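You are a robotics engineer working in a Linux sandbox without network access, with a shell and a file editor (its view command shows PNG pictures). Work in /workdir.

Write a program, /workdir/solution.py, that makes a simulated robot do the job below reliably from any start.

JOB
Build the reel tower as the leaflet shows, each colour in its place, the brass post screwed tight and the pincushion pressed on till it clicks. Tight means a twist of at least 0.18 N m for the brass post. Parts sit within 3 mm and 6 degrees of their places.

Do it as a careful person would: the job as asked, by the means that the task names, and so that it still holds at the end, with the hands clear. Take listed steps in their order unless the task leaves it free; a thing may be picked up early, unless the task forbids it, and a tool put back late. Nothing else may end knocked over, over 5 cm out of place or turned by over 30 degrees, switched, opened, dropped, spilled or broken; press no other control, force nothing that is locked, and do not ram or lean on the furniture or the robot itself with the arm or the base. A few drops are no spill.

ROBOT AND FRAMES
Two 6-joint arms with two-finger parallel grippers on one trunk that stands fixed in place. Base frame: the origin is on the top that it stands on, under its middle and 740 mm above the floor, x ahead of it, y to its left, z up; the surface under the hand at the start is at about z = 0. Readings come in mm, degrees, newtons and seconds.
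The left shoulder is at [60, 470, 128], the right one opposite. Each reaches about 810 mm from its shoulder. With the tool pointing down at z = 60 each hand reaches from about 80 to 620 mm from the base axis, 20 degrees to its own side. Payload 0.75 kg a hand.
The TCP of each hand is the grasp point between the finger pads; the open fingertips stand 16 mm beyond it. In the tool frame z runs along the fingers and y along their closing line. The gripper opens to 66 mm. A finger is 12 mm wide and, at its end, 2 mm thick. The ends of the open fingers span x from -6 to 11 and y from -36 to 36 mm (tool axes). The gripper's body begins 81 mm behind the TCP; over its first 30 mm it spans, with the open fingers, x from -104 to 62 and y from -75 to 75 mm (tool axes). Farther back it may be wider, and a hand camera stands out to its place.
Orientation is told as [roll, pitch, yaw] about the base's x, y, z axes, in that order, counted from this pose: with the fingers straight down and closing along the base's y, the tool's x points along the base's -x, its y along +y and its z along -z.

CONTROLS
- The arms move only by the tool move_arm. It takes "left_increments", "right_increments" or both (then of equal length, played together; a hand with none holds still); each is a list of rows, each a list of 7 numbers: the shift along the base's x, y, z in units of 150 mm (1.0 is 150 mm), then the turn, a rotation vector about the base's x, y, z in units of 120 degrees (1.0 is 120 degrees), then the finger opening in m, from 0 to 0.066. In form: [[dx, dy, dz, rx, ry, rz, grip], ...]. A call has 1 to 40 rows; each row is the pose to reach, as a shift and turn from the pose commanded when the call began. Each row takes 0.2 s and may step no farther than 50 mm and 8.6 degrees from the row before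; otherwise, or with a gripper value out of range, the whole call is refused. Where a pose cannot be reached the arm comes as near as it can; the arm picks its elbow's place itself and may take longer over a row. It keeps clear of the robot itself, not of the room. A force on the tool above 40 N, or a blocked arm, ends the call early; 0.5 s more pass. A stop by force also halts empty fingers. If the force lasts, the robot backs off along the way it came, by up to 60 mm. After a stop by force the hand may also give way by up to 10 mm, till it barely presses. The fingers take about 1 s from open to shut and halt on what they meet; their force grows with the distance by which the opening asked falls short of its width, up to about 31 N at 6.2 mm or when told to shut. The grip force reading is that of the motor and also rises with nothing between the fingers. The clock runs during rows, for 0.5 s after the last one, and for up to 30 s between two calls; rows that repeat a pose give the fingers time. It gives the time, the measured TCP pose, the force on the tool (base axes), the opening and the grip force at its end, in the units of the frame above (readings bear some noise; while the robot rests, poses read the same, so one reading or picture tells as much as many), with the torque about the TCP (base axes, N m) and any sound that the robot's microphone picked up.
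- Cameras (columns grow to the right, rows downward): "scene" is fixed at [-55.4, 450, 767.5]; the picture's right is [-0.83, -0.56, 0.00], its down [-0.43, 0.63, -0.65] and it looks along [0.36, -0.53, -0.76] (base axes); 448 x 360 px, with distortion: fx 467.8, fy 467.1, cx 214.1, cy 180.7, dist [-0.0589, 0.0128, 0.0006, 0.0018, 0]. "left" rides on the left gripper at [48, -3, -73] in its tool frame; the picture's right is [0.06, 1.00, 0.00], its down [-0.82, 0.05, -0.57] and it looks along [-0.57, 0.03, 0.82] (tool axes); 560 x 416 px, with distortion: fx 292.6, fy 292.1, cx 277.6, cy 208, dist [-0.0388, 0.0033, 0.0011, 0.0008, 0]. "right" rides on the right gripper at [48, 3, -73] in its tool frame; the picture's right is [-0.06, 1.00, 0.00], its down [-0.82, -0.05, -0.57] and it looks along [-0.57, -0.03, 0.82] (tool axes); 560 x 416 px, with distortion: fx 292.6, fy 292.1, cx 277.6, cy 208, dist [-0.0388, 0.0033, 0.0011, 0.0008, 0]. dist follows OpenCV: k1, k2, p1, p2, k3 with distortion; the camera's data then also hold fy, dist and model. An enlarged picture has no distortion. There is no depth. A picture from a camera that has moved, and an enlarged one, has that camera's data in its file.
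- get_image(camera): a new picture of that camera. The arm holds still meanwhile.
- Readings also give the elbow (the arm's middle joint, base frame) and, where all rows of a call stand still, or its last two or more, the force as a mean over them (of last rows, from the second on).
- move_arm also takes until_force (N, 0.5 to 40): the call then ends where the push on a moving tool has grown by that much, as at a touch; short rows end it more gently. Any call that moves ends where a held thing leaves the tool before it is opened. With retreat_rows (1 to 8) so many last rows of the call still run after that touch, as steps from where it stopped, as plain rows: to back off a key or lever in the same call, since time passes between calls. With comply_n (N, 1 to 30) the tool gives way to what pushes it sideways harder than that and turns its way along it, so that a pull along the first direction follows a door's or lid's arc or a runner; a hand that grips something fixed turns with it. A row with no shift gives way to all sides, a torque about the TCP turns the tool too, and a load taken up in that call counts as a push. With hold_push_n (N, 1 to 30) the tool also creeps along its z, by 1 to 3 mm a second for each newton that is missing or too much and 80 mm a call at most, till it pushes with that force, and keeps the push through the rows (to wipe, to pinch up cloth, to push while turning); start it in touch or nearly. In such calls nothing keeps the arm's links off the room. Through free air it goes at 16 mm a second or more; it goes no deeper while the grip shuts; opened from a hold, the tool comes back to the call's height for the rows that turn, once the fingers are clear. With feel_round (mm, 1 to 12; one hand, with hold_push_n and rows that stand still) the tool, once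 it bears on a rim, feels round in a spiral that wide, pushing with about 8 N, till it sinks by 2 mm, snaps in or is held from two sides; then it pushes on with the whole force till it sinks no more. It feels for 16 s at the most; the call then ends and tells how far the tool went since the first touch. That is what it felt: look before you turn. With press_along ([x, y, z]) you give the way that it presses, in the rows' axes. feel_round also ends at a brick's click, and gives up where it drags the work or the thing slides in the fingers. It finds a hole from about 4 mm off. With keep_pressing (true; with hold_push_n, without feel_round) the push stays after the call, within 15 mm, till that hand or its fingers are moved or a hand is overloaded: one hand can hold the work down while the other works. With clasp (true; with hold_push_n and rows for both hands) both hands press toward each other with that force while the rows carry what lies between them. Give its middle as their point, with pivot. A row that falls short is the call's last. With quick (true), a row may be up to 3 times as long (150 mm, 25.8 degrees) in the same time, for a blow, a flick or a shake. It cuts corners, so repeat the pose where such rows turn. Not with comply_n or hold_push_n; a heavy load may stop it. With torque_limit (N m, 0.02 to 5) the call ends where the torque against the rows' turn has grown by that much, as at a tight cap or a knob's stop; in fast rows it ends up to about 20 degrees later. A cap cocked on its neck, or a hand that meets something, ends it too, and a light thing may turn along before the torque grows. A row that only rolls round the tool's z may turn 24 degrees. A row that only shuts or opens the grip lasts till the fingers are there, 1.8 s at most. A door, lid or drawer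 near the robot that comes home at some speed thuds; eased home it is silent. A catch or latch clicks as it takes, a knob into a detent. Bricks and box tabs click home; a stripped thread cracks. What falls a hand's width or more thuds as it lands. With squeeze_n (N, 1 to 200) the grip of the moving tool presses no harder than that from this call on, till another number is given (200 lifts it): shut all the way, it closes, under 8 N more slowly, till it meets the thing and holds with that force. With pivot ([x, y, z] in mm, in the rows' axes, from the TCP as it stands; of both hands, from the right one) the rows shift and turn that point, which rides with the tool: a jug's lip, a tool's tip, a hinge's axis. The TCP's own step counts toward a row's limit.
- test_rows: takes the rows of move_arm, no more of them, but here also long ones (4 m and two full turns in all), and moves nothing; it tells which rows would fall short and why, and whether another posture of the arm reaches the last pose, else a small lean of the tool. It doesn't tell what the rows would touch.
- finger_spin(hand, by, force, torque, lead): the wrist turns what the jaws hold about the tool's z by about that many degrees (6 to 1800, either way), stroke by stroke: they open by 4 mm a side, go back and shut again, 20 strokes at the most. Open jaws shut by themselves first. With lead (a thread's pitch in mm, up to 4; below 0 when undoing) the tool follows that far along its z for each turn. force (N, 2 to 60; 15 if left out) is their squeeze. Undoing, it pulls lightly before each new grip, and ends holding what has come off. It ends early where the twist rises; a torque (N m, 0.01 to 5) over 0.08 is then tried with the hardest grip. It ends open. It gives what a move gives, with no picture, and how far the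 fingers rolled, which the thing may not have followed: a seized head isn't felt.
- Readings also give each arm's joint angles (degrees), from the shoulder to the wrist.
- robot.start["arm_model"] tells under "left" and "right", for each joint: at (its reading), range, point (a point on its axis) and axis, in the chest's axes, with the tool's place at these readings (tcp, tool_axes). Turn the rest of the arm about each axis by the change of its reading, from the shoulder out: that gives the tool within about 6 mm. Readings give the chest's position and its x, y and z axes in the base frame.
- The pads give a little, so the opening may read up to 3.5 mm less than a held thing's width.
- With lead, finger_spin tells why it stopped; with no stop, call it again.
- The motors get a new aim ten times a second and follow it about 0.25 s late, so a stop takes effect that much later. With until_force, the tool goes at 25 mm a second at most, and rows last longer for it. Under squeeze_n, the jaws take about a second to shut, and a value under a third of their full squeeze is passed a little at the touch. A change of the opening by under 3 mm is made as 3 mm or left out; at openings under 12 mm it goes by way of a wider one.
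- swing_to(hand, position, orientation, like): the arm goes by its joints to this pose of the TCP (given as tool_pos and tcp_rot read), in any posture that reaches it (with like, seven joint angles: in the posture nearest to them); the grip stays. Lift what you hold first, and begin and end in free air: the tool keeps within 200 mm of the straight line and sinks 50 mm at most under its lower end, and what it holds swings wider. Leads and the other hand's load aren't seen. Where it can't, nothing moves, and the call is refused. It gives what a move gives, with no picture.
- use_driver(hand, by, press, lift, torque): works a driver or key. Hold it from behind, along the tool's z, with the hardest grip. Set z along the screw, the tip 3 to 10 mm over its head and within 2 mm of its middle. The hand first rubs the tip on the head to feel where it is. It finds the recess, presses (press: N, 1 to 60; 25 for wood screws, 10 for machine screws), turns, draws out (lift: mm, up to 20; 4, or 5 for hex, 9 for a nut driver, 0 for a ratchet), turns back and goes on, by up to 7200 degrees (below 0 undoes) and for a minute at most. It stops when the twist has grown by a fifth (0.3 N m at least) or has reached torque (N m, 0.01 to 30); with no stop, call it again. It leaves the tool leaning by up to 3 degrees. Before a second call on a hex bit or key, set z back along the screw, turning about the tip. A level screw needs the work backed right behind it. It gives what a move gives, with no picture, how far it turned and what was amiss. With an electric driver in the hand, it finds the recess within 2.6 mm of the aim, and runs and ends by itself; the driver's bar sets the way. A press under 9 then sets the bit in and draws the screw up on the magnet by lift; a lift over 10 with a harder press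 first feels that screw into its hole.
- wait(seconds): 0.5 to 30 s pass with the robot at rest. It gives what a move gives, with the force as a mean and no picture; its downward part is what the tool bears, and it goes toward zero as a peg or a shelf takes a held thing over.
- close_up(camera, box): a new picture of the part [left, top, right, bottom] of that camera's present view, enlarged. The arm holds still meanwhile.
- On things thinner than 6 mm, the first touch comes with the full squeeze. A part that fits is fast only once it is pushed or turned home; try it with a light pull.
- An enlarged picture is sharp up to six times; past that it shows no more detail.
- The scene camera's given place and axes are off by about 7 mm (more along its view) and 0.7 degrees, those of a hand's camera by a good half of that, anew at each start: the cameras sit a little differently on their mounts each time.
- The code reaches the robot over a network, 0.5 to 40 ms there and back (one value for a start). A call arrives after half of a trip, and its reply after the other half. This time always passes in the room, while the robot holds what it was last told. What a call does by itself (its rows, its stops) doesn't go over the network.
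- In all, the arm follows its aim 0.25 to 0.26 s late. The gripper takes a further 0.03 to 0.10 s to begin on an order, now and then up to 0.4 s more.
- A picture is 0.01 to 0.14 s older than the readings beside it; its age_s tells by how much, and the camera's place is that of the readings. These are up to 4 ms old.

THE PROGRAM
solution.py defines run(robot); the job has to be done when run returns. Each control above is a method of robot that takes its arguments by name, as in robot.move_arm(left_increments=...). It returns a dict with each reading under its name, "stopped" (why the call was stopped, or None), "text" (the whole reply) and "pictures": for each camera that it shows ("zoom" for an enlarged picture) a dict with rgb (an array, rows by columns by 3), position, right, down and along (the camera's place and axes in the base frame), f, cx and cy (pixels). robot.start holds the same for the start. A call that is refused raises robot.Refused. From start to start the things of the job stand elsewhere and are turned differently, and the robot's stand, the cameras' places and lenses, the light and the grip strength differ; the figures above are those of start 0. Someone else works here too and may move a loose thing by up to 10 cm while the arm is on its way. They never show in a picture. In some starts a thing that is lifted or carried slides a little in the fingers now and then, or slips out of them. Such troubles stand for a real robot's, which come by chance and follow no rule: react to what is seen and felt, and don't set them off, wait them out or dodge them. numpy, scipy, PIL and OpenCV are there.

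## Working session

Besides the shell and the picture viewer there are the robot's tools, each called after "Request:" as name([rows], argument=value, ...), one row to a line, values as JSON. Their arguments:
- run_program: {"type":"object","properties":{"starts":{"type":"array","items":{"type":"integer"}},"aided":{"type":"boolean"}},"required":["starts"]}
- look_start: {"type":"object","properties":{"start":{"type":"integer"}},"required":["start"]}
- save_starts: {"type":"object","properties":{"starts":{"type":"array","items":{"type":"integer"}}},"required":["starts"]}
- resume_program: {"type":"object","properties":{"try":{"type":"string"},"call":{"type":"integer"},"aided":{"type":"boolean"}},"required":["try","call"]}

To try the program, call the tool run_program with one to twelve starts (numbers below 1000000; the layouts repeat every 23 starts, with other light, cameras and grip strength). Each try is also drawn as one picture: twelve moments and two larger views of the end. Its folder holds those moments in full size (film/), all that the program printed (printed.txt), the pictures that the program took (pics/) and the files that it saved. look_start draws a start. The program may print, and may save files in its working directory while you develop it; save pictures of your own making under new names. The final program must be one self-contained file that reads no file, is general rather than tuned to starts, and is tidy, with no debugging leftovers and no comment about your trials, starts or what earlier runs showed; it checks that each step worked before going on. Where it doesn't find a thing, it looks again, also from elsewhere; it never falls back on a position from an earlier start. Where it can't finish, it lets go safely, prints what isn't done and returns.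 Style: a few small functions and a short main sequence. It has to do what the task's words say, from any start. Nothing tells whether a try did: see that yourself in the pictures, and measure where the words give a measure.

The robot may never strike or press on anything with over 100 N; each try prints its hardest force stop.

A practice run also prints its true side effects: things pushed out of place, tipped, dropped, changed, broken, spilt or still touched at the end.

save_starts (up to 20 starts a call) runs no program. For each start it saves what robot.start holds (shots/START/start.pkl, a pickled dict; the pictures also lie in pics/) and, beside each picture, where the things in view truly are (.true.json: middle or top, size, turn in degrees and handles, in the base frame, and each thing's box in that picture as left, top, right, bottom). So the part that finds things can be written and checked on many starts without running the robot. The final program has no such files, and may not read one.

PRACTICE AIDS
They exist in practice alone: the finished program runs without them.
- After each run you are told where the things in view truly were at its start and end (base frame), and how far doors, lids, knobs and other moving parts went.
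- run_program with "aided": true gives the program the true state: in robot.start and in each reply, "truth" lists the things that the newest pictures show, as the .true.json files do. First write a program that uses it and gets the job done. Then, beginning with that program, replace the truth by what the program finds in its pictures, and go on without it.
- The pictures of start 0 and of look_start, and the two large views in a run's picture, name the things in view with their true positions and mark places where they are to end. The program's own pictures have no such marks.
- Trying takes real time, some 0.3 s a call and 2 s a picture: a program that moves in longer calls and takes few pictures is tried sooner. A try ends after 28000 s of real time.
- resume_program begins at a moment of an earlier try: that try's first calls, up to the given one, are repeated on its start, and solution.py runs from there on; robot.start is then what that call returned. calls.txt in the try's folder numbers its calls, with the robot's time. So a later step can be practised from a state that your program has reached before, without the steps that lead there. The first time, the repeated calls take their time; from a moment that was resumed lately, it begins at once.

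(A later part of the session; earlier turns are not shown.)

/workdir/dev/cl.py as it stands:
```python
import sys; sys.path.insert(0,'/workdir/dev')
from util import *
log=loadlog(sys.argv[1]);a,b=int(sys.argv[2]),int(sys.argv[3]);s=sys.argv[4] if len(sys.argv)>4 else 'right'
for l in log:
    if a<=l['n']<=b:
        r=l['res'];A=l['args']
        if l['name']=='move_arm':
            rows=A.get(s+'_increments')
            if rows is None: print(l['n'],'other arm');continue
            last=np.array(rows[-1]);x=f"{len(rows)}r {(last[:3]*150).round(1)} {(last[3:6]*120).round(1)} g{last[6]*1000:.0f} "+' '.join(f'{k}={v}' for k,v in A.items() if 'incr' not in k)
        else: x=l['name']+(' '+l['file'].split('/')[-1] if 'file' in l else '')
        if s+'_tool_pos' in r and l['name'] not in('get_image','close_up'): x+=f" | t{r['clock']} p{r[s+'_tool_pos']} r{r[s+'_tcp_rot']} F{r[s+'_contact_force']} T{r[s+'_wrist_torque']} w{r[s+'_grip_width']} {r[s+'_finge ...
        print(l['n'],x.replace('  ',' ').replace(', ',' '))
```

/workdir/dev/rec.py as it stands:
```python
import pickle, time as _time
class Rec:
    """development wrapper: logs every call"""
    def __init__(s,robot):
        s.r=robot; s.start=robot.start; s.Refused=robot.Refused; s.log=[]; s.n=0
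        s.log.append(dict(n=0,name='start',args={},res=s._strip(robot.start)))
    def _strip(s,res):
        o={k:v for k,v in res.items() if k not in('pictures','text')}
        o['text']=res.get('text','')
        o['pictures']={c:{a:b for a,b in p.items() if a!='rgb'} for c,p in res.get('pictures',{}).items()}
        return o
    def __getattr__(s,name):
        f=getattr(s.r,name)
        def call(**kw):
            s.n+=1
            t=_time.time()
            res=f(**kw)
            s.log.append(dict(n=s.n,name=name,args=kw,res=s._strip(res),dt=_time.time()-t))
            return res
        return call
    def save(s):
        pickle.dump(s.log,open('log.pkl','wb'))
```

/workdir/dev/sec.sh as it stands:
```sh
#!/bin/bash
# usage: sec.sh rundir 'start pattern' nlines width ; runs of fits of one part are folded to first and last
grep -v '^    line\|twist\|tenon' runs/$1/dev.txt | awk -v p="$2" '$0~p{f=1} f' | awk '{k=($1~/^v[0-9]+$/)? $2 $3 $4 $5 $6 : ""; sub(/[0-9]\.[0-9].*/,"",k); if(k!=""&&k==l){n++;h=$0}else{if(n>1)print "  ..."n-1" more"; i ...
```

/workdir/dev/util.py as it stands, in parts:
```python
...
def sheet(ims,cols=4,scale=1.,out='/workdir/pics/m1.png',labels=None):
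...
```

View /workdir/pics/m1.png

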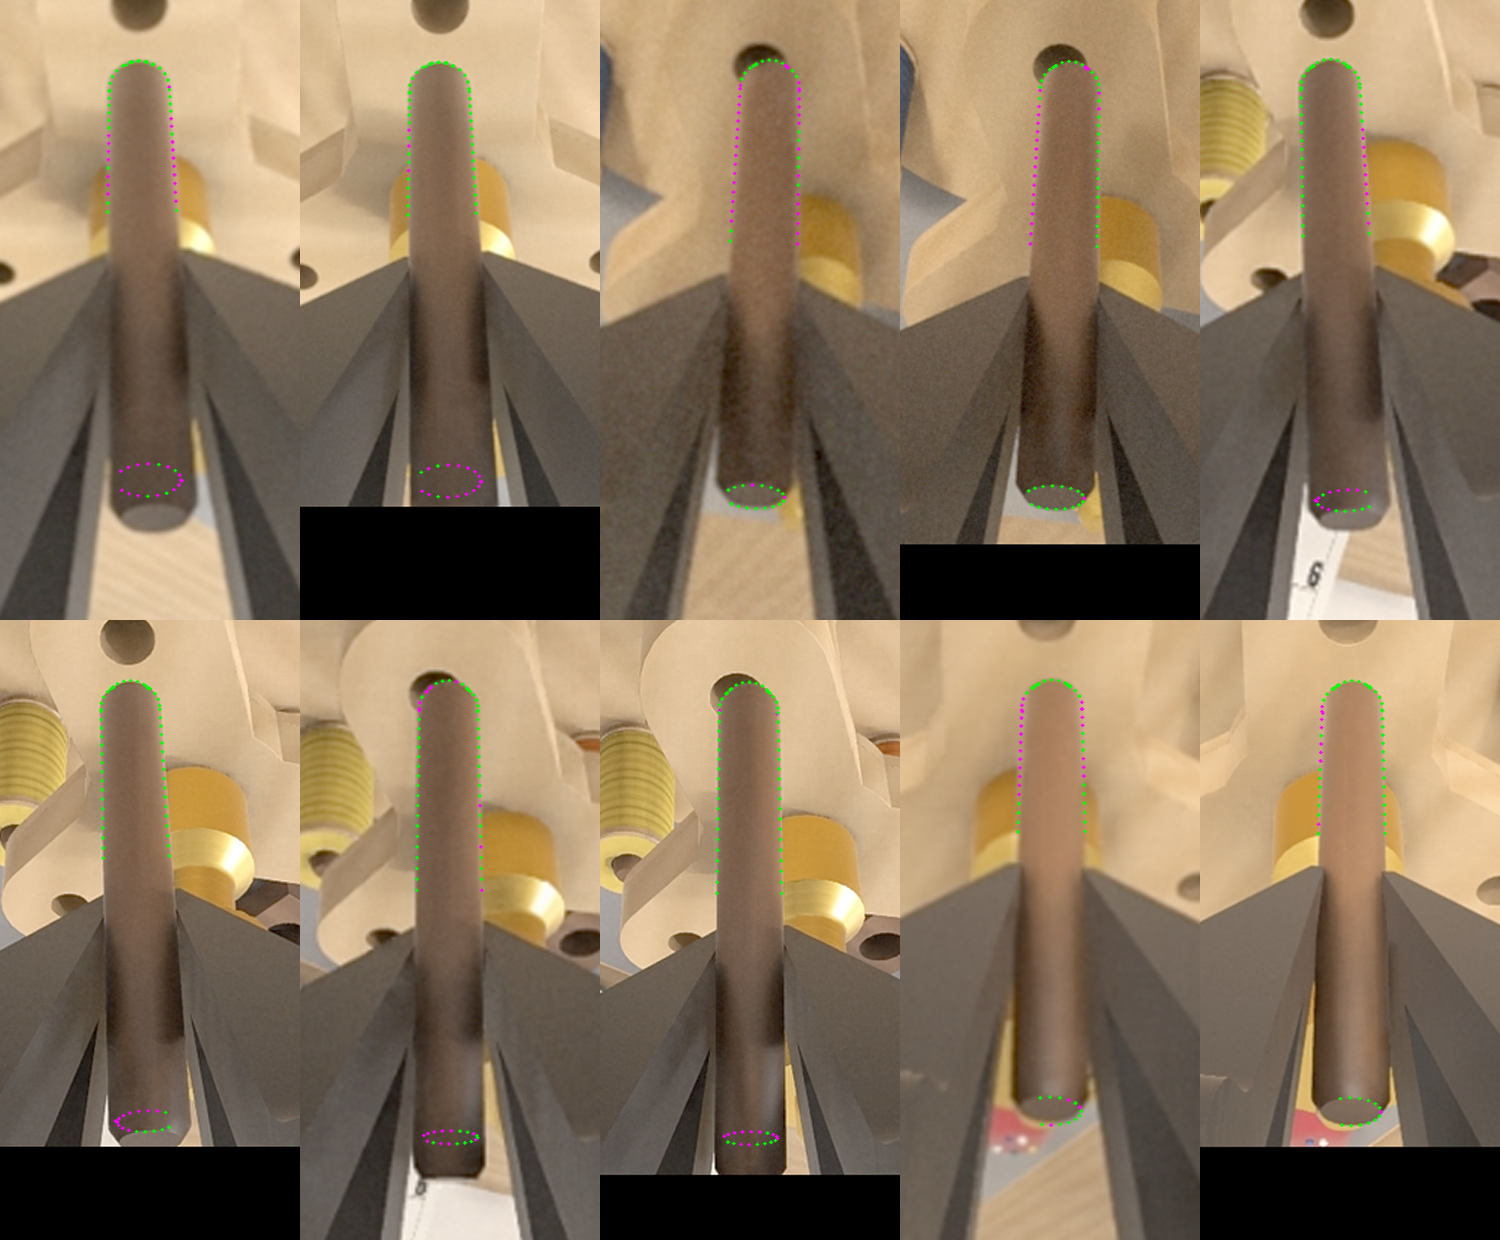

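```bash
cd /workdir && for s in 3 8 10 12 20; do dev/sec.sh 022_start$s '== peg for the orange' 14 | grep -v 'home\|sunk\|gripped' | head -9; done; python3 dev/cl.py 022_start3 609 612 | cut -c1-170;  python3 dev/cl.py 022_start12 507 510 | cut -c1-170
```

```text
== peg orange try 0 # 207 t 287.8 cpu 54
 v70,v71 inspect peg orange 0.59 [-1. 5.4 -1.8 -0.4 0.1 0 ]
 plan peg orange 2.2 left 12 [49. 11. 111. 5. 51. -34.] [64. 45. 50. -3. 76. 0] at [315. 152. 37.] [0. 0.01 1. ]
 v72 peg orange 0.45 [1.1 -4.3 -2.7 -0.6 -0.1 0. ]
TROUBLE the peg orange is not where it was
== peg orange try 1 # 213 t 299.6 cpu 55
 found peg orange 0.17 [308. 106. 25.] [0.11 0.99 -0.02]
 v73,v74 inspect peg orange 0.01 [0.7 1.7 -1. 0.7 -0.1 -0.7]
 found peg orange 0.12 [307. 113. 29.] [-0.04 0.96 0.27]
== peg orange try 0 # 171 t 255.9 cpu 43
 v52,v53 inspect peg orange 0.54 [0.7 2.8 -0.8 0.3 -0.1 0. ]
 plan peg orange 1.9 left 12 [52. 10. 112. -2. 47. -11.] [64. 45. 52. -1. 72. -14.] at [308. 153. 40.] [0 -0.01 1. ]
 v54 peg orange 0.41 [-1.6 -1.1 0.2 0.1 0.2 0. ]
TROUBLE the peg orange is not where it was
== peg orange try 1 # 177 t 266.4 cpu 43
 found peg orange 0.28 [292. 180. 26.] [0.07 1. -0.04]
 v55,v56 inspect peg orange 0.05 [0.8 0.3 -0.2 0.3 0 0.3]
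 found peg orange 0.25 [255. 173. 52.] [0.03 0.01 1. ]
== peg orange try 0 # 210 t 296.2 cpu 58
 v70,v71 inspect peg orange 0.66 [0.3 4.4 -1.2 0 0.1 0. ]
 plan peg orange 1.9 left 12 [49. 10. 113. 5. 47. -16.] [63. 43. 54. 1. 72. 0] at [311. 158. 39.] [0. 0. 1.]
 v72 peg orange 0.43 [-2.4 -1.6 0.6 0.2 -0.2 0. ]
TROUBLE the peg orange is not where it was
== peg orange try 1 # 216 t 306.2 cpu 58
 found peg orange 0.36 [310. 153. 49.] [-0.08 -0.01 1. ]
 v73,v74 inspect peg orange 0.42 [0.5 -2.2 -4.9 -3.9 1.7 -0.3]
 v75,v76 inspect peg orange 0.40 [-1. 0.5 -2.2 1.4 2. 0 ]
== peg orange try 0 # 171 t 264.7 cpu 52
 v53,v54 inspect peg orange 0.60 [1.2 3.4 -0.3 -0.4 0 0. ]
 plan peg orange 1.8 left 12 [49. 10. 111. 2. 50. -13.] [63. 45. 51. -2. 75. 2.] at [317. 150. 41.] [0 0.01 1. ]
 v55 peg orange 0.48 [-2.7 -1.3 -0.2 0.2 -0.3 0. ]
TROUBLE the peg orange is not where it was
== peg blue try 1 # 177 t 276.3 cpu 53
 found peg orange 0.26 [273. 168. 53.] [-0.04 0.03 1. ]
 v56,v57 inspect peg orange 0.02 [0.1 -0.9 0.1 -0.6 -0.3 0 ]
 found peg orange 0.2 [290. 74. 29.] [0.06 1. -0.01]
== peg orange try 0 # 186 t 262.2 cpu 44
 v58,v59 inspect peg orange 0.56 [-1.3 3.6 -0.9 -0.3 0.3 0 ]
 plan peg orange 1.9 left 12 [51. 9. 114. 4. 44. -12.] [64. 42. 56. 0 69. 4.] at [305. 158. 38.] [0. 0.01 1. ]
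 v60 peg orange 0.49 [1.4 -4.2 -3. -0.4 -0.7 0. ]
TROUBLE the peg orange is not where it was
== peg orange try 1 # 192 t 272.7 cpu 44
 found peg orange 0.29 [278. 180. 51.] [0.05 0.02 1. ]
 v61,v62 inspect peg orange 0.12 [-1. 0.2 -1.9 -3.9 1.9 0.1]
 found peg orange 0.27 [313. 147. 22.] [-0.72 0.64 0.25]
609 1r [3.9 3.2 6.5] [ 1.2 -0.6 -0.4] g27 | t840.4 p[254.5 160.1 57.2] r[-3.2 -24.4 77.7] F[4.9 14.4 -0.6] T[-0.11 0.05 0.01] w27.0 0.0 
610 1r [ -2.5 -2.7 -23.5] [-2.3 0.9 0.4] g27 | t841.1 p[253.6 159.3 54.8] r[-3.0 -23.8 78.0] F[-3.3 -6.9 1.0] T[-0.05 -0.08 -0.01] w27.0 0.2 
611 1r [0. 0. 0.] [0. 0. 0.] g0 squeeze_n=200 | t842.2 p[254.0 159.3 51.9] r[-2.9 -23.4 78.0] F[1.2 4.3 4.3] T[-0.2 0.13 0.0] w6.7 27.7 
612 3r [ 2.2 -0.4 26.2] [-0. -0. -0.4] g0 | t843.4 p[254.5 158.9 74.3] r[-2.9 -23.0 77.5] F[-3.1 -10.1 -2.1] T[0.15 0.02 0.02] w6.7 27.9 
507 close_up 552_zoom.png
508 4r [ 14.6 19.6 -43. ] [ 0.8 -0.7 -0.4] g27 | t716.4 p[255.6 154.4 62.3] r[5.3 -24.2 56.2] F[-3.1 -10.3 0.2] T[-0.06 0.06 -0.05] w27.1 0.1 
509 1r [0. 0. 0.] [0. 0. 0.] g0 squeeze_n=200 | t717.5 p[256.1 155.9 59.0] r[5.5 -24.7 56.2] F[0.8 5.9 3.5] T[-0.15 0.05 -0.01] w6.3 32.8 
510 3r [-3.6 2.1 47.3] [ 1.7 -0.5 0.8] g0 | t718.6 p[255.6 157.9 91.6] r[5.8 -25.1 56.4] F[-0.5 -1.0 -1.9] T[0.11 -0.07 0.02] w6.3 32.7 
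```

```bash
cd /workdir && python3 -c "
import sys; sys.path.insert(0,'dev')
from util import *
sheet([f'runs/022_start{s}/v{n:03d}.jpg' for s,n in [(3,71),(3,72),(8,53),(8,54),(10,71),(10,72),(12,55),(20,60)]],4,.75)"
```

```text
(no output)
```

View /workdir/pics/m1.png

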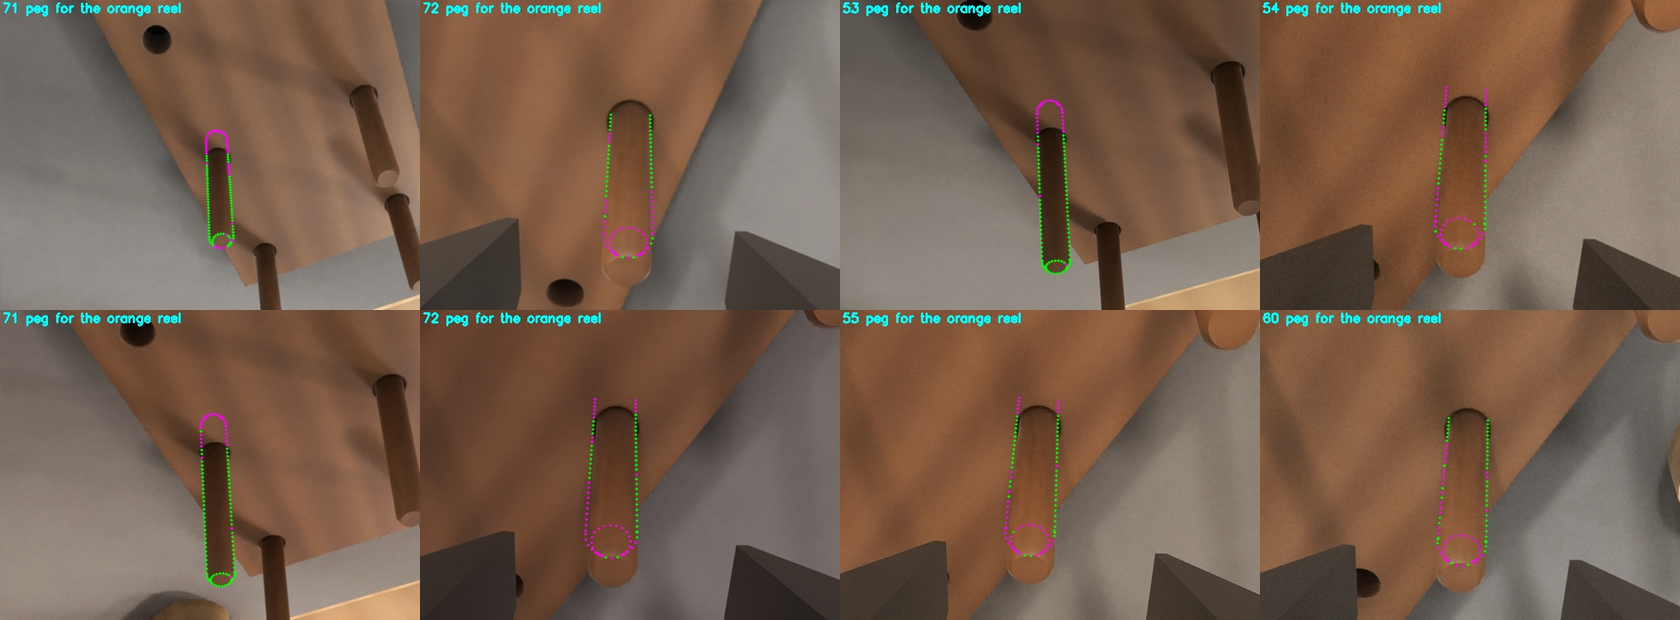

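```bash
cd /workdir && for s in 3 4 13 14; do grep -B3 -A12 'TROUBLE the brass post is not seen' runs/022_start$s/dev.txt | grep -v 'twist\|line\|stroke' | sed -E 's/ +/ /g; s/\[ /[/g; s/ t [0-9.]+ F/ F/; s/, / /g' | cut -c1-140 | head -11; echo; done;  dev/sec.sh 022_start5 '== pincushion' 60
```

```text
 v155 brass post 0.88 [0.8 0.1 -0.3 0.2 -0.4 -0.1]
 home 2 left -0.3 # 491 F [-0.1 -1.1 6.1] w 21.4 27.9 
 v156 brass post 0.27 [0.6 -0. -0.4 -0.5 0.4 -3.4]
TROUBLE the brass post is not seen where it was put
== brass post try 1 # 496 t 658.5 cpu 110
 v157,v158 inspect brass post 0.55 [-3.7 1.4 -4.2 -3.3 1.8 -1.8]
 plan brass post 25.1 right 54 [7. -8. 151. 57. 28. 77.] [5. 26. 105. 37. 89. -143.] at [329. -352. 20.] [-0.55 -0.83 0.07]
 v159 brass post 0.80 [0.2 -0.9 0.2 0. -0. -0. ]
 gripped # 505 F [-1.2 -0.4 -0.6] w 25.0 27.8 
 v160 brass post 0.87 [-1.6 -2.3 0.8 -0.4 1.3 -0.4]
 home 2 left 2.3 # 512 F [-8.1 -3.8 14.2] w 25.0 27.8 

 v117 brass post 0.97 [-0.4 -1.3 0. 0.1 -0. -0.2]
 home 2 left -0.7 # 374 F [-0.7 0.8 7.8] w 25.0 33.1 
 v118 brass post 0.34 [1. 0.9 -1.2 -0.1 -0.3 -1.9]
TROUBLE the brass post is not seen where it was put
== brass post try 1 # 379 t 507.5 cpu 80
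 v119,v120 inspect brass post 0.65 [5.3 7.2 -3.8 0.3 3.8 -0.4]
 plan brass post 24.4 right 54 [42. 4. 135. -55. 29. -85.] [9. 31. 95. 48. 81. -133.] at [393. -312. 20.] [-0.98 0.18 0.07]
 v121 brass post 0.86 [-1.6 -1.4 -0.4 0. 0.1 0. ]
 gripped # 389 F [3.0 3.1 1.1] w 25.0 33.0 
 v122 brass post 0.93 [-0. -0.2 0.7 -0. 1.4 0.6]
 home 2 left 2.0 # 395 F [-5.0 -2.9 5.9] w 25.0 32.6 

 v113 brass post 0.92 [-0.5 -0.2 -1.1 0. -0.3 0.3]
 home 2 left -0.8 # 365 F [0.2 0.7 6.3] w 21.4 33.6 
 v114 brass post 0.32 [1.3 0.2 -2.3 0.1 0.6 -1.4]
TROUBLE the brass post is not seen where it was put
== brass post try 1 # 370 t 522.2 cpu 88
 v115,v116 inspect brass post 0.59 [3.1 6.6 -5.4 0. 3.9 -1.8]
 plan brass post 23.9 right 44 [62. -3. 152. -76. 40. -48.] [7. 17. 113. 34. 81. -142.] at [307. -315. 19.] [-0.99 0.1 0.07]
 v117 brass post 0.87 [0.2 -3.3 1. -0. -0.3 0.1]
 gripped # 379 F [-0.9 0.1 2.1] w 25.0 33.4 
 v118 brass post 0.89 [-1. -1.6 0.4 -0.3 1.2 -0.3]
 home 2 left 1.5 # 386 F [0.2 -2.3 12.4] w 25.0 33.0 

 v126 brass post 0.97 [-0.7 -1.1 0.7 -0.4 -0.9 0.2]
 home 2 left -1.8 # 425 F [1.1 -0.5 2.3] w 20.3 29.9 
 v127 brass post 0.42 [0.3 -1.9 -2.1 -0.4 -0.7 6.5]
TROUBLE the brass post is not seen where it was put
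== brass post try 1 # 430 t 547.0 cpu 70
 v128,v129 inspect brass post 0.56 [2.1 -4.6 -6.1 2.8 3.9 2.1]
 plan brass post 24.8 right 54 [17. -9. 152. -54. 32. -81.] [29. 15. 124. -42. 83. 144.] at [348. -470. 19.] [-0.85 0.52 0.08]
 v130 brass post 0.85 [-2.5 -0.6 -0.2 0. 0. -0. ]
 gripped # 439 F [0.2 -1.0 5.7] w 25.0 29.3 
 v131 brass post 0.86 [0.5 0.9 0.7 0.4 0.2 -0.3]
 home 2 left -0.0 # 447 F [-7.0 -1.9 7.4] w 25.0 30.3 

== pincushion try 0 # 612 t 809.4 cpu 84
 v169,v170 inspect pincushion 0.75 [1.3 0.6 -0.1 0.1 0.5 0 ]
 plan pincushion 6.2 right 0 [14. 0. 132. 1. 50. -15.] [54. 14. 78. 2. 89. -4.] at [328. -399. 24.] [0.02 0.01 1. ]
 v171 pincushion 0.95 [0. 0.6 0.2 0.5 0.2 -0.1]
 gripped # 619 F [3.1 0.3 7.3] w 38.8 32.8 
 v172 foot 1.00 [0.7 0. 0.1 0 0 -0.1]
 v173 pincushion 0.98 [0 0.9 0.7 0.9 0.2 -0.1]
 v174 brass post 0.86 [-0.3 0. -0.3 0 -0.3 0. ]
 push 0 sunk 5.1 off [-0.2 0.7 -5.1] # 627 F [-1.8 -1.6 0.2] w 38.8 32.6 
 home 0 left -0.3 # 628 F [4.8 7.7 3.0] w 38.8 33.7 
 home 10 left 2.1 # 629 F [1.0 1.7 8.7] w 38.8 32.5 
 home 15 left 1.7 # 630 F [0.9 0.9 14.3] w 38.8 33.6 
 home 20 left -1.8 # 631 F [-1.1 -1.1 15.0] w 38.8 33.0 
 home 25 left -1.9 # 632 F [2.1 2.5 16.3] w 38.7 32.9 
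 home 30 left -1.9 # 633 F [2.9 2.9 15.8] w 38.7 33.1 
 home 35 left -2.2 # 634 F [-3.0 -3.3 14.0] w 38.7 32.8 
TROUBLE the pincushion does not click
== pincushion try 1 # 638 t 837.2 cpu 85
 v175,v176 inspect pincushion 0.69 [1.2 0.7 2.9 0.2 0.1 0 ]
 plan started pincushion 3.3 right 0 [54. 14. 78. 2. 89. -4.] [55. 14. 79. 1. 89. -4.] at [307. -117. 192.] [0. 0 1.]
 v177 pincushion 0.96 [-0.7 -0.2 0. -0.9 0.9 0. ]
 gripped # 645 F [-0.4 -1.4 1.2] w 38.8 32.8 
 home 0 left -0.0 # 646 F [5.1 7.2 1.6] w 38.8 32.5 
 home 10 left 1.8 # 647 F [3.3 3.8 12.0] w 38.7 33.2 
 home 15 left 1.6 # 648 F [1.3 0.9 14.6] w 38.7 33.1 
 home 20 left -0.4 # 649 F [1.3 0.4 15.7] w 38.8 32.8 
 home 25 left -1.3 # 650 F [-0.2 -0.6 13.8] w 38.7 33.3 
 home 30 left -1.5 # 651 F [1.6 2.7 15.3] w 38.7 33.0 
 home 35 left -2.3 # 652 F [3.0 3.9 17.2] w 38.7 33.5 
TROUBLE the pincushion does not click
== pincushion try 2 # 656 t 853.6 cpu 87
 v178,v179 inspect pincushion 0.74 [0.6 0 3.1 0.2 0.2 0 ]
 plan started pincushion 3.4 right 0 [54. 14. 78. 2. 89. -4.] [55. 14. 79. 1. 89. -4.] at [307. -118. 192.] [0. 0 1.]
 v180 pincushion 0.95 [-0.3 -0.2 0.5 -1. 0.5 0. ]
 gripped # 663 F [0.6 0.9 4.6] w 38.6 33.1 
 home 0 left 1.0 # 664 F [4.7 6.1 2.4] w 38.6 32.6 
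 home 10 left 2.8 # 665 F [2.1 2.1 14.1] w 38.6 33.3 
 home 15 left 2.8 # 666 F [1.1 0.8 12.1] w 38.6 32.6 
 home 20 left -2.4 # 667 F [1.1 2.0 8.2] w 36.2 23.2 
 home 25 left -3.4 # 668 F [0.0 -0.3 6.7] w 35.9 33.0 
 home 30 left -3.4 # 669 F [-0.4 0.0 8.2] w 35.9 32.7 
 home 35 left -3.5 # 670 F [-2.4 -1.5 8.6] w 35.9 32.9 
TROUBLE the pincushion does not click
== pincushion try 3 # 674 t 870.2 cpu 88
 v181,v182 inspect pincushion 0.65 [1. 0.2 2.8 -0.2 -0.3 0 ]
 plan started pincushion 3.4 right 0 [55. 14. 78. 1. 89. -4.] [55. 14. 79. 1. 89. -4.] at [307. -118. 192.] [0 0.01 1. ]
 v183 pincushion 0.92 [-0.6 0. 0.8 -0.7 0.5 0 ]
 gripped # 681 F [-1.1 -0.3 2.9] w 36.1 32.8 
 home 0 left 0.3 # 682 F [4.7 6.0 4.2] w 36.1 33.0 
 home 10 left 2.1 # 683 F [0.7 0.0 11.8] w 36.1 32.9 
 home 15 left 2.1 # 684 F [2.4 2.7 17.2] w 36.1 33.2 
 home 20 left 1.1 # 685 F [1.1 0.0 17.3] w 36.1 33.6 {'heard': 'snap'}
 v184 pincushion 0.88 [0.3 0.2 1.6 -0.8 0.9 0 ]
END cpu 90
```

```bash
cd /workdir; ls; wc -l src/*.py; cat build.sh
```

```text
__pycache__
bak
build.sh
dev
m.py
montage.py
pics
runs
shots
solution.py
src
start0
   96 src/a_geometry.py
  300 src/b_shapes.py
  136 src/c_camera.py
  155 src/c_search.py
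  277 src/d_arm.py
  241 src/e_bench.py
  217 src/f_looking.py
  216 src/g_handling.py
  174 src/h_main.py
 1812 total
#!/bin/bash
# usage: build.sh extra.py...   (development build)
cat src/[a-y]_*.py dev/rec.py "$@" > solution.py
python3 -m py_compile solution.py
```

```bash
cd /workdir; cat src/a_geometry.py src/b_shapes.py
```

```text
"""Builds the reel tower of the leaflet with two soft arms and their hand cameras.

Lengths are in mm and angles in degrees. A pose is a 4 x 4 matrix in the base frame.
"""
import contextlib
import dataclasses
import functools
import itertools

import cv2
import numpy as np
from scipy.ndimage import gaussian_filter1d, grey_dilation
from scipy.optimize import least_squares
from scipy.spatial import ConvexHull, KDTree
from scipy.spatial.transform import Rotation

X, Y, Z = np.eye(3)
TOOL_DOWN = np.diag([-1., 1, -1])


class Trouble(Exception):
    """A step did not work out."""


# ------------------------------------------------------------------ geometry

def turn(vector):
    """Rotation matrix of a rotation vector."""
    return Rotation.from_rotvec(np.array(vector, float), degrees=True).as_matrix()


def turn_vector(matrix):
    return Rotation.from_matrix(matrix).as_rotvec(degrees=True)


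def pose(place=(0, 0, 0), rotation=np.eye(3)):
    matrix = np.eye(4)
    matrix[:3, :3], matrix[:3, 3] = rotation, place
    return matrix


def moved(frame, points):
    return np.asarray(points) @ frame[:3, :3].T + frame[:3, 3]


def nudged(frame, change):
    """The pose shifted by change[:3] and turned about its own origin by change[3:]."""
    return pose(frame[:3, 3] + change[:3], turn(change[3:]) @ frame[:3, :3])


def shifted(frame, shift):
    return pose(frame[:3, 3] + shift, frame[:3, :3])


def difference(start, end):
    """The change that nudges one pose into another."""
    return np.r_[end[:3, 3] - start[:3, 3], turn_vector(end[:3, :3] @ start[:3, :3].T)]


def unit(vectors):
    return vectors / (np.linalg.norm(vectors, axis=-1, keepdims=True) + 1e-12)


def heading(angles):
    """Level unit vectors at these angles from x."""
    angles = np.radians(angles)
    return np.stack([np.cos(angles), np.sin(angles), 0 * angles], -1)


def bearing(vector):
    return np.degrees(np.arctan2(vector[1], vector[0]))


def angle_between(first, second):
    return np.degrees(np.arccos(np.clip(unit(first) @ unit(second), -1, 1)))


def axes(along, across):
    """Rotation whose z is `along` and whose y is as near as can be to `across`."""
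    along = unit(np.asarray(along, float))
    first = unit(np.cross(across, along))
    return np.column_stack([first, np.cross(along, first), along])


def spun(frame, angle):
    return frame @ pose(rotation=turn(angle * Z))


def turned_like(frame, model, symmetry):
    """A pose, turned about its axis as far toward a model's turn as the symmetry allows."""
    upright = Rotation.align_vectors([frame[:3, 2]], [model[:3, 2]])[0].as_matrix()
    angle = bearing(upright @ model[:3, 0] @ frame[:3, :3])
    return spun(frame, angle if symmetry < 120 else symmetry * round(angle / symmetry))


inverse, length = np.linalg.inv, np.linalg.norm


# ------------------------------------------------------------------ shapes

def ring(radius, height, centre=(0, 0), count=24):
    return radius * heading(np.arange(count) * 360 / count) + [*centre, height]


def flat(corners, height):
    return np.c_[corners, np.full(len(corners), height)]


def box_corners(*spans):
    return np.array(list(itertools.product(*spans)), float)


class Shape:
    """Convex pieces for hiding and bumping, and the lines that a camera sees on them."""

    def __init__(self):
        self.planes, self.pieces, self.cones = [], [], []
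        self.corners, self.points, self.tangents, self.creases, self.skin, self.normals = np.zeros((6, 0, 3))

    def solid(self, corners, spacing=4.):
        hull = ConvexHull(corners)
        self.planes.append(np.unique(hull.equations.round(5), axis=0))
        self.pieces.append(corners[hull.vertices])
        self.corners = np.vstack(self.pieces)
        if spacing:
            triangles, random = corners[hull.simplices], np.random.default_rng(0)
            areas = length(np.cross(triangles[:, 1] - triangles[:, 0], triangles[:, 2] - triangles[:, 0]), axis=1)
            chosen = random.choice(len(areas), int(hull.area / spacing ** 2) + 1, p=areas / areas.sum())
            self.skin = np.r_[self.skin, np.einsum("ij,ijk->ik", random.dirichlet([1, 1, 1], len(chosen)), triangles[chosen])]
            self.normals = np.r_[self.normals, hull.equations[chosen, :3]]
        return self

    def turned(self, *profile, outlined=True):
        """A convex turned piece from its (radius, height) profile."""
        self.cones += list(zip(profile, profile[1:])) if outlined else []
        return self.solid(np.vstack([ring(radius, height) for radius, height in profile]))

    def prism(self, corners, low, high, spacing=4.):
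        return self.solid(np.r_[flat(corners, low), flat(corners, high)], spacing)

    def line(self, points, tangents):
        self.points, self.tangents = np.r_[self.points, points], np.r_[self.tangents, unit(tangents)]
        return self

    def circle(self, radius, height, centre=(0, 0)):
        points = ring(radius, height, centre, int(np.clip(3 * radius, 20, 120)))
        return self.line(points, np.cross(Z, points - [*centre, height]))

    def crease(self, radius, height):
        """A soft round edge, which shows only where it is part of the outline."""
        self.creases = np.r_[self.creases, ring(radius, height)]
        return self

    def edges(self, corners, closed=True, spacing=2.):
        for start, end in list(zip(corners, np.roll(corners, -1, 0)))[:None if closed else -1]:
            count = int(length(end - start) / spacing)
            steps = (np.arange(count)[:, None] + 1) / (count + 1)
            self.line(start + steps * (end - start), np.tile(end - start, (count, 1)))
        return self

    def lines_from(self, eye):
        """Points and tangents of the lines, with the outlines of turned pieces as this eye sees them."""
        creases = self.creases[self.distance(self.creases + 2 * unit(self.creases - eye)) > -.1] if self.planes else self.creases
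        points, tangents = [self.points, creases], [self.tangents, unit(np.cross(Z, creases))]
        for (low_radius, low), (high_radius, high) in self.cones:
            cosine = (low_radius + (high_radius - low_radius) * (eye[2] - low) / (high - low)) / (length(eye[:2]) + 1e-6)
            if abs(cosine) < .97:
                count = int(abs(high - low) / 1.6) + 1
                steps = (np.arange(count)[:, None] + .5) / count
                for side in heading(bearing(eye) + np.degrees(np.arccos(cosine)) * np.array([1, -1])):
                    start, end = low_radius * side + low * Z, high_radius * side + high * Z
                    points.append(start + steps * (end - start))
                    tangents.append(np.tile(unit(end - start), (count, 1)))
        return np.vstack(points), np.vstack(tangents)

    def distance(self, points):
        """About how far the points lie outside."""
        return np.min([(points @ planes[:, :3].T + planes[:, 3]).max(-1) for planes in self.planes], 0)

    def hides(self, eye, points):
        """Which of the points lie behind or inside, as seen from the eye."""
        hidden = np.zeros(len(points), bool)
        if not self.planes:
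            return hidden
        middle, rays = self.corners.mean(0), points - eye
        nearest = eye + rays * (rays @ (middle - eye) / (rays ** 2).sum(1)).clip(0, 1)[:, None]
        near = length(nearest - middle, axis=1) < length(self.corners - middle, axis=1).max()
        points = points[near]
        for planes in self.planes if near.any() else []:
            height = points @ planes[:, :3].T + planes[:, 3] + .12
            slope = (eye - points) @ planes[:, :3].T + 1e-9
            crossing = -height / slope
            enters, leaves = np.where(slope < 0, crossing, 0).max(1), np.where(slope > 0, crossing, 1).min(1)
            hidden[near] |= np.maximum(enters, 0) < np.minimum(leaves, 1)
        return hidden


def fingers(opening, margin=0.):
    """The two fingers in the tool's frame, grown by a margin."""
    shape = Shape()
    sections = [(16, -1.5, 10.5, 0, 2.5), (-22, -19, 18, 1.5, 19), (-48, -30, 30, 3, 28), (-62, -31, 31, 4, 29)]
    for side in (1, -1):
        shape.solid(np.vstack([box_corners((back - margin, front + margin),
                                           (side * (opening / 2 + inner - margin), side * (opening / 2 + outer + margin)),
                                           [height + margin]) for height, back, front, inner, outer in sections]), 0)
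    return shape


def triangle(side, corner):
    """Corners of a triangle with cut corners, one of them on x; its sides and cuts lie that far from the middle."""
    half = (side - corner / 2) / np.sin(np.radians(60))
    return np.array([(corner * heading(angle) + sign * half * heading(angle + 90))[:2]
                     for angle in (0, 120, 240) for sign in (-1, 1)])


SOCKET, TENON = triangle(6.2, 10), triangle(5.8, 9.4)
FOOT_HOLES, TIER_HOLES = 66.3 * heading(np.arange(5) * 72.), 37 * heading(np.arange(3) * 120.)
MAT, MAT_TOP, FOOT_HEIGHT = np.array([[-125, -390], [205, 390]]), 9., 26.
RACK_HOLES = box_corners((-27.5, 27.5), (-72, -24, 24, 72), [0])


def foot_shape():
    """The round foot; its origin is the middle of its top, and its diamond lies toward -x."""
    shape = Shape().turned((85.05, -FOOT_HEIGHT), (85.05, 0), outlined=False).circle(85.05, 0).edges(flat(SOCKET, 0))
    for hole in FOOT_HOLES:
        shape.circle(4.2, 0, hole[:2])
    return shape.edges(flat([(-61.65, 0), (-69.25, 12.7), (-76.85, 0), (-69.25, -12.7)], 0))


def slab_shape(half_x, half_y, height, hole_radius, holes):
    """The rack for the pegs, or the small block beside it."""
    corners = np.array([(1, 1), (-1, 1), (-1, -1), (1, -1)]) * [half_x, half_y]
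    shape = Shape().prism(corners, 0, height).edges(flat(corners, height)).edges(flat(corners, 0))
    for hole in holes:
        shape.circle(hole_radius, height, hole[:2])
    return shape


def mat_shape():
    """The edges of the mat, about the foot that is fixed on it."""
    shape = Shape()
    for inset, height in (0, -FOOT_HEIGHT - MAT_TOP), (0, -FOOT_HEIGHT), (4, -FOOT_HEIGHT):
        low, high = MAT + [[inset], [-inset]]
        shape.edges(flat([low, (high[0], low[1]), high, (low[0], high[1])], height))
    return shape


def peg_shape():
    return Shape().turned((3, 0), (4, 1.7), (4, 60.3), (3, 62)).circle(3, 0).circle(3, 62).crease(4, 1.7).crease(4, 60.3)


def reel_shape():
    shape = Shape().turned((13, 0), (13, 3)).turned((12.2, 3), (12.2, 41)).turned((13, 41), (13, 44))
    for radius, height in [(13, .4), (11.85, 0), (5.4, 0), (12.25, 3)]:
        shape.circle(radius, height).circle(radius, 44 - height)
    return shape


def column_shape():
    shape = Shape().turned((15, 13), (15, 21), (12.5, 25)).turned((12.5, 25), (12.5, 76))
    shape.turned((12.5, 76), (15, 80), (15, 88)).turned((2.95, 101.5), (2.95, 113.8), (2, 115))
    for radius, height in [(15, 13), (15, 21), (12.5, 25), (15, 80), (15, 88), (2, 115)]:
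        shape.circle(radius, height)
    for low, high in (0, 13), (88, 101.5):
        shape.prism(TENON, low, high).edges(flat(TENON, low + .2)).edges(flat(TENON, high - .2))
        for corner in TENON:
            shape.edges(np.array([[*corner, low], [*corner, high]]), closed=False)
    return shape


def tier_shape():
    shape = Shape().turned((20, 0), (20, 14), outlined=False).edges(flat(SOCKET, 14))
    for hole in TIER_HOLES:
        arc = hole + 15 * heading(bearing(hole) + np.linspace(-90, 90, 19))
        roots = arc[[0, -1]] - .64 * hole
        shape.prism(np.r_[arc, roots][:, :2], 0, 14).circle(4.2, 14, hole[:2])
        for level in (0 * Z, 14 * Z):
            shape.line(arc + level, np.cross(Z, arc - hole))
            for side in (0, -1):
                shape.edges(np.array([roots[side], arc[side]]) + level, closed=False)
    return shape


def post_shape():
    shape = Shape().turned((11, 0), (11, 16), (7, 20)).turned((7, 20), (7, 30)).turned((7, 30), (11, 34))
    shape.turned((13, 34), (13, 52)).turned((4, 52), (4, 59), (3, 60))
    for radius, height in [(3.8, 0), (11, 0), (11, 16), (13, 34), (13, 52), (3, 60)]:
        shape.circle(radius, height)
    return shape


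def cushion_shape():
    dome = [(19.9 * np.cos(angle) ** .8, 17 + 14 * np.sin(angle)) for angle in np.radians(np.arange(-10, 81, 6))]
    return Shape().turned((20, 0), (20, 12.5)).circle(20, 0).circle(20, 12.5).turned(*dome)


@functools.cache
def hand_shape(opening):
    """Fingers, rail, both camera housings and wrist."""
    shape = fingers(opening)
    for spans in [((-35, 35), (-77, 77), (-125, -74)), ((-112, -30), (-26, 26), (-140, -85)),
                  ((30, 64), (-12, 12), (-98, -72)), ((-38, 38), (-38, 38), (-240, -125))]:
        shape.solid(box_corners(*spans), 0)
    return shape


def tilted(place, azimuth=0, tilt=0):
    """A tool pose that points down and leans toward an azimuth; at a positive tilt the camera is underneath."""
    return pose(place, turn(azimuth * Z) @ turn(-tilt * Y) @ TOOL_DOWN)


@dataclasses.dataclass(eq=False)
class Kind:
    """What parts of one make have in common."""
    shape: Shape
    grips: list = ()          # tool poses in the part's frame
    lying_grips: list = ()    # more of them, for a part on its side
    step: int = 15            # a grip may go round the part's axis by multiples of this
    symmetry: int = 15        # the part is the same after a turn of this much
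    reversible: bool = False  # both ends are alike
    flat: bool = False        # it does not lie on its side, and things may lie on it
    weight: float = .1        # N

    def middle(self):
        return (self.shape.corners[:, 2].min() + self.shape.corners[:, 2].max()) / 2 * Z

    def width(self, grip):
        """How wide the part is between the pads."""
        points = moved(inverse(grip), self.shape.skin)
        return 2 * abs(points[(abs(points[:, 0] - 4.5) < 8) & (abs(points[:, 2] - 8) < 9), 1]).max(initial=0)

    def flip(self):
        """Turns the part end for end."""
        return pose(2 * self.middle, turn(180 * X))

    def radius(self):
        return length(self.shape.corners - self.middle, axis=1).max()


def grips_at(place, azimuth=0, pad=(3, 0, 9), tilts=(0, 12, 24, 34, 44, 54, -24, -36, -46, -56)):
    """Tool poses that put this point of the pads at a place."""
    return [tilted(place, azimuth, tilt) @ inverse(pose(pad)) for tilt in tilts]


def cross_grips(heights, depth, tilts=(90, 72, 108, -90, -72, -108)):
    """Grips across a part at these heights, in which the fingertips reach only so far past its axis."""
    grips = [grip for height in heights for grip in grips_at(height * Z, tilts=tilts)]
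    ways = [np.sign(grip[0, 2]) * X for grip in grips]
    return [shifted(grip, way * (depth - (moved(grip, [(-1.5, 0, 16), (10.5, 0, 16)]) @ way).max())) for grip, way in zip(grips, ways)]


FOOT = Kind(foot_shape(), symmetry=72, flat=True)
MAT_EDGES = mat_shape()
RACK = Kind(slab_shape(42, 86.5, 12.5, 4.6, RACK_HOLES), symmetry=180, flat=True)
BLOCK = Kind(slab_shape(20.5, 20.5, 14, 10.5, [0 * X]), symmetry=90, flat=True)
PEG = Kind(peg_shape(), grips_at(44 * Z), cross_grips([44], 4.5, (54, 64, -56, -66)) + cross_grips([14, 31], 4.5),
           reversible=True, weight=0)
REEL = Kind(reel_shape(), grips_at(27 * Z), cross_grips([12, 22], 8) + [pose(22 * Z, axes(-X, Z)) @ pose([-4.5, 0, -14])],
            reversible=True)
COLUMN = Kind(column_shape(), grips_at(83 * Z), cross_grips([17, 35, 55, 83], 8), symmetry=120, weight=.3)
TIER = Kind(tier_shape(), grips_at((31, 0, 7.5), 180, (4, 0, 11.5)) + grips_at((31, 0, 7.5), 0, (4, 0, 11.5)),
            step=120, symmetry=120, flat=True)
POST = Kind(post_shape(), grips_at(42 * Z), cross_grips([40, 10], 7), weight=1.6)
CUSHION = Kind(cushion_shape(), grips_at(8 * Z, 0, (3, 0, 11)))


@dataclasses.dataclass(eq=False)
class Part:
    name: str
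    kind: Kind
    colour: str
    frame: np.ndarray = None  # None while it is not known
    last: np.ndarray = None   # where it was before that
    loose: bool = True

    def forget(self):
        if self.frame is not None:
            self.last, self.frame = self.middle, None

    @property
    def middle(self):
        return moved(self.frame, self.kind.middle)

    @property
    def lying(self):
        return bool(abs(self.frame[2, 2]) < .7)

    @property
    def corners(self):
        return moved(self.frame, self.kind.shape.corners)

    def distance(self, points):
        return self.kind.shape.distance(moved(inverse(self.frame), points))
```

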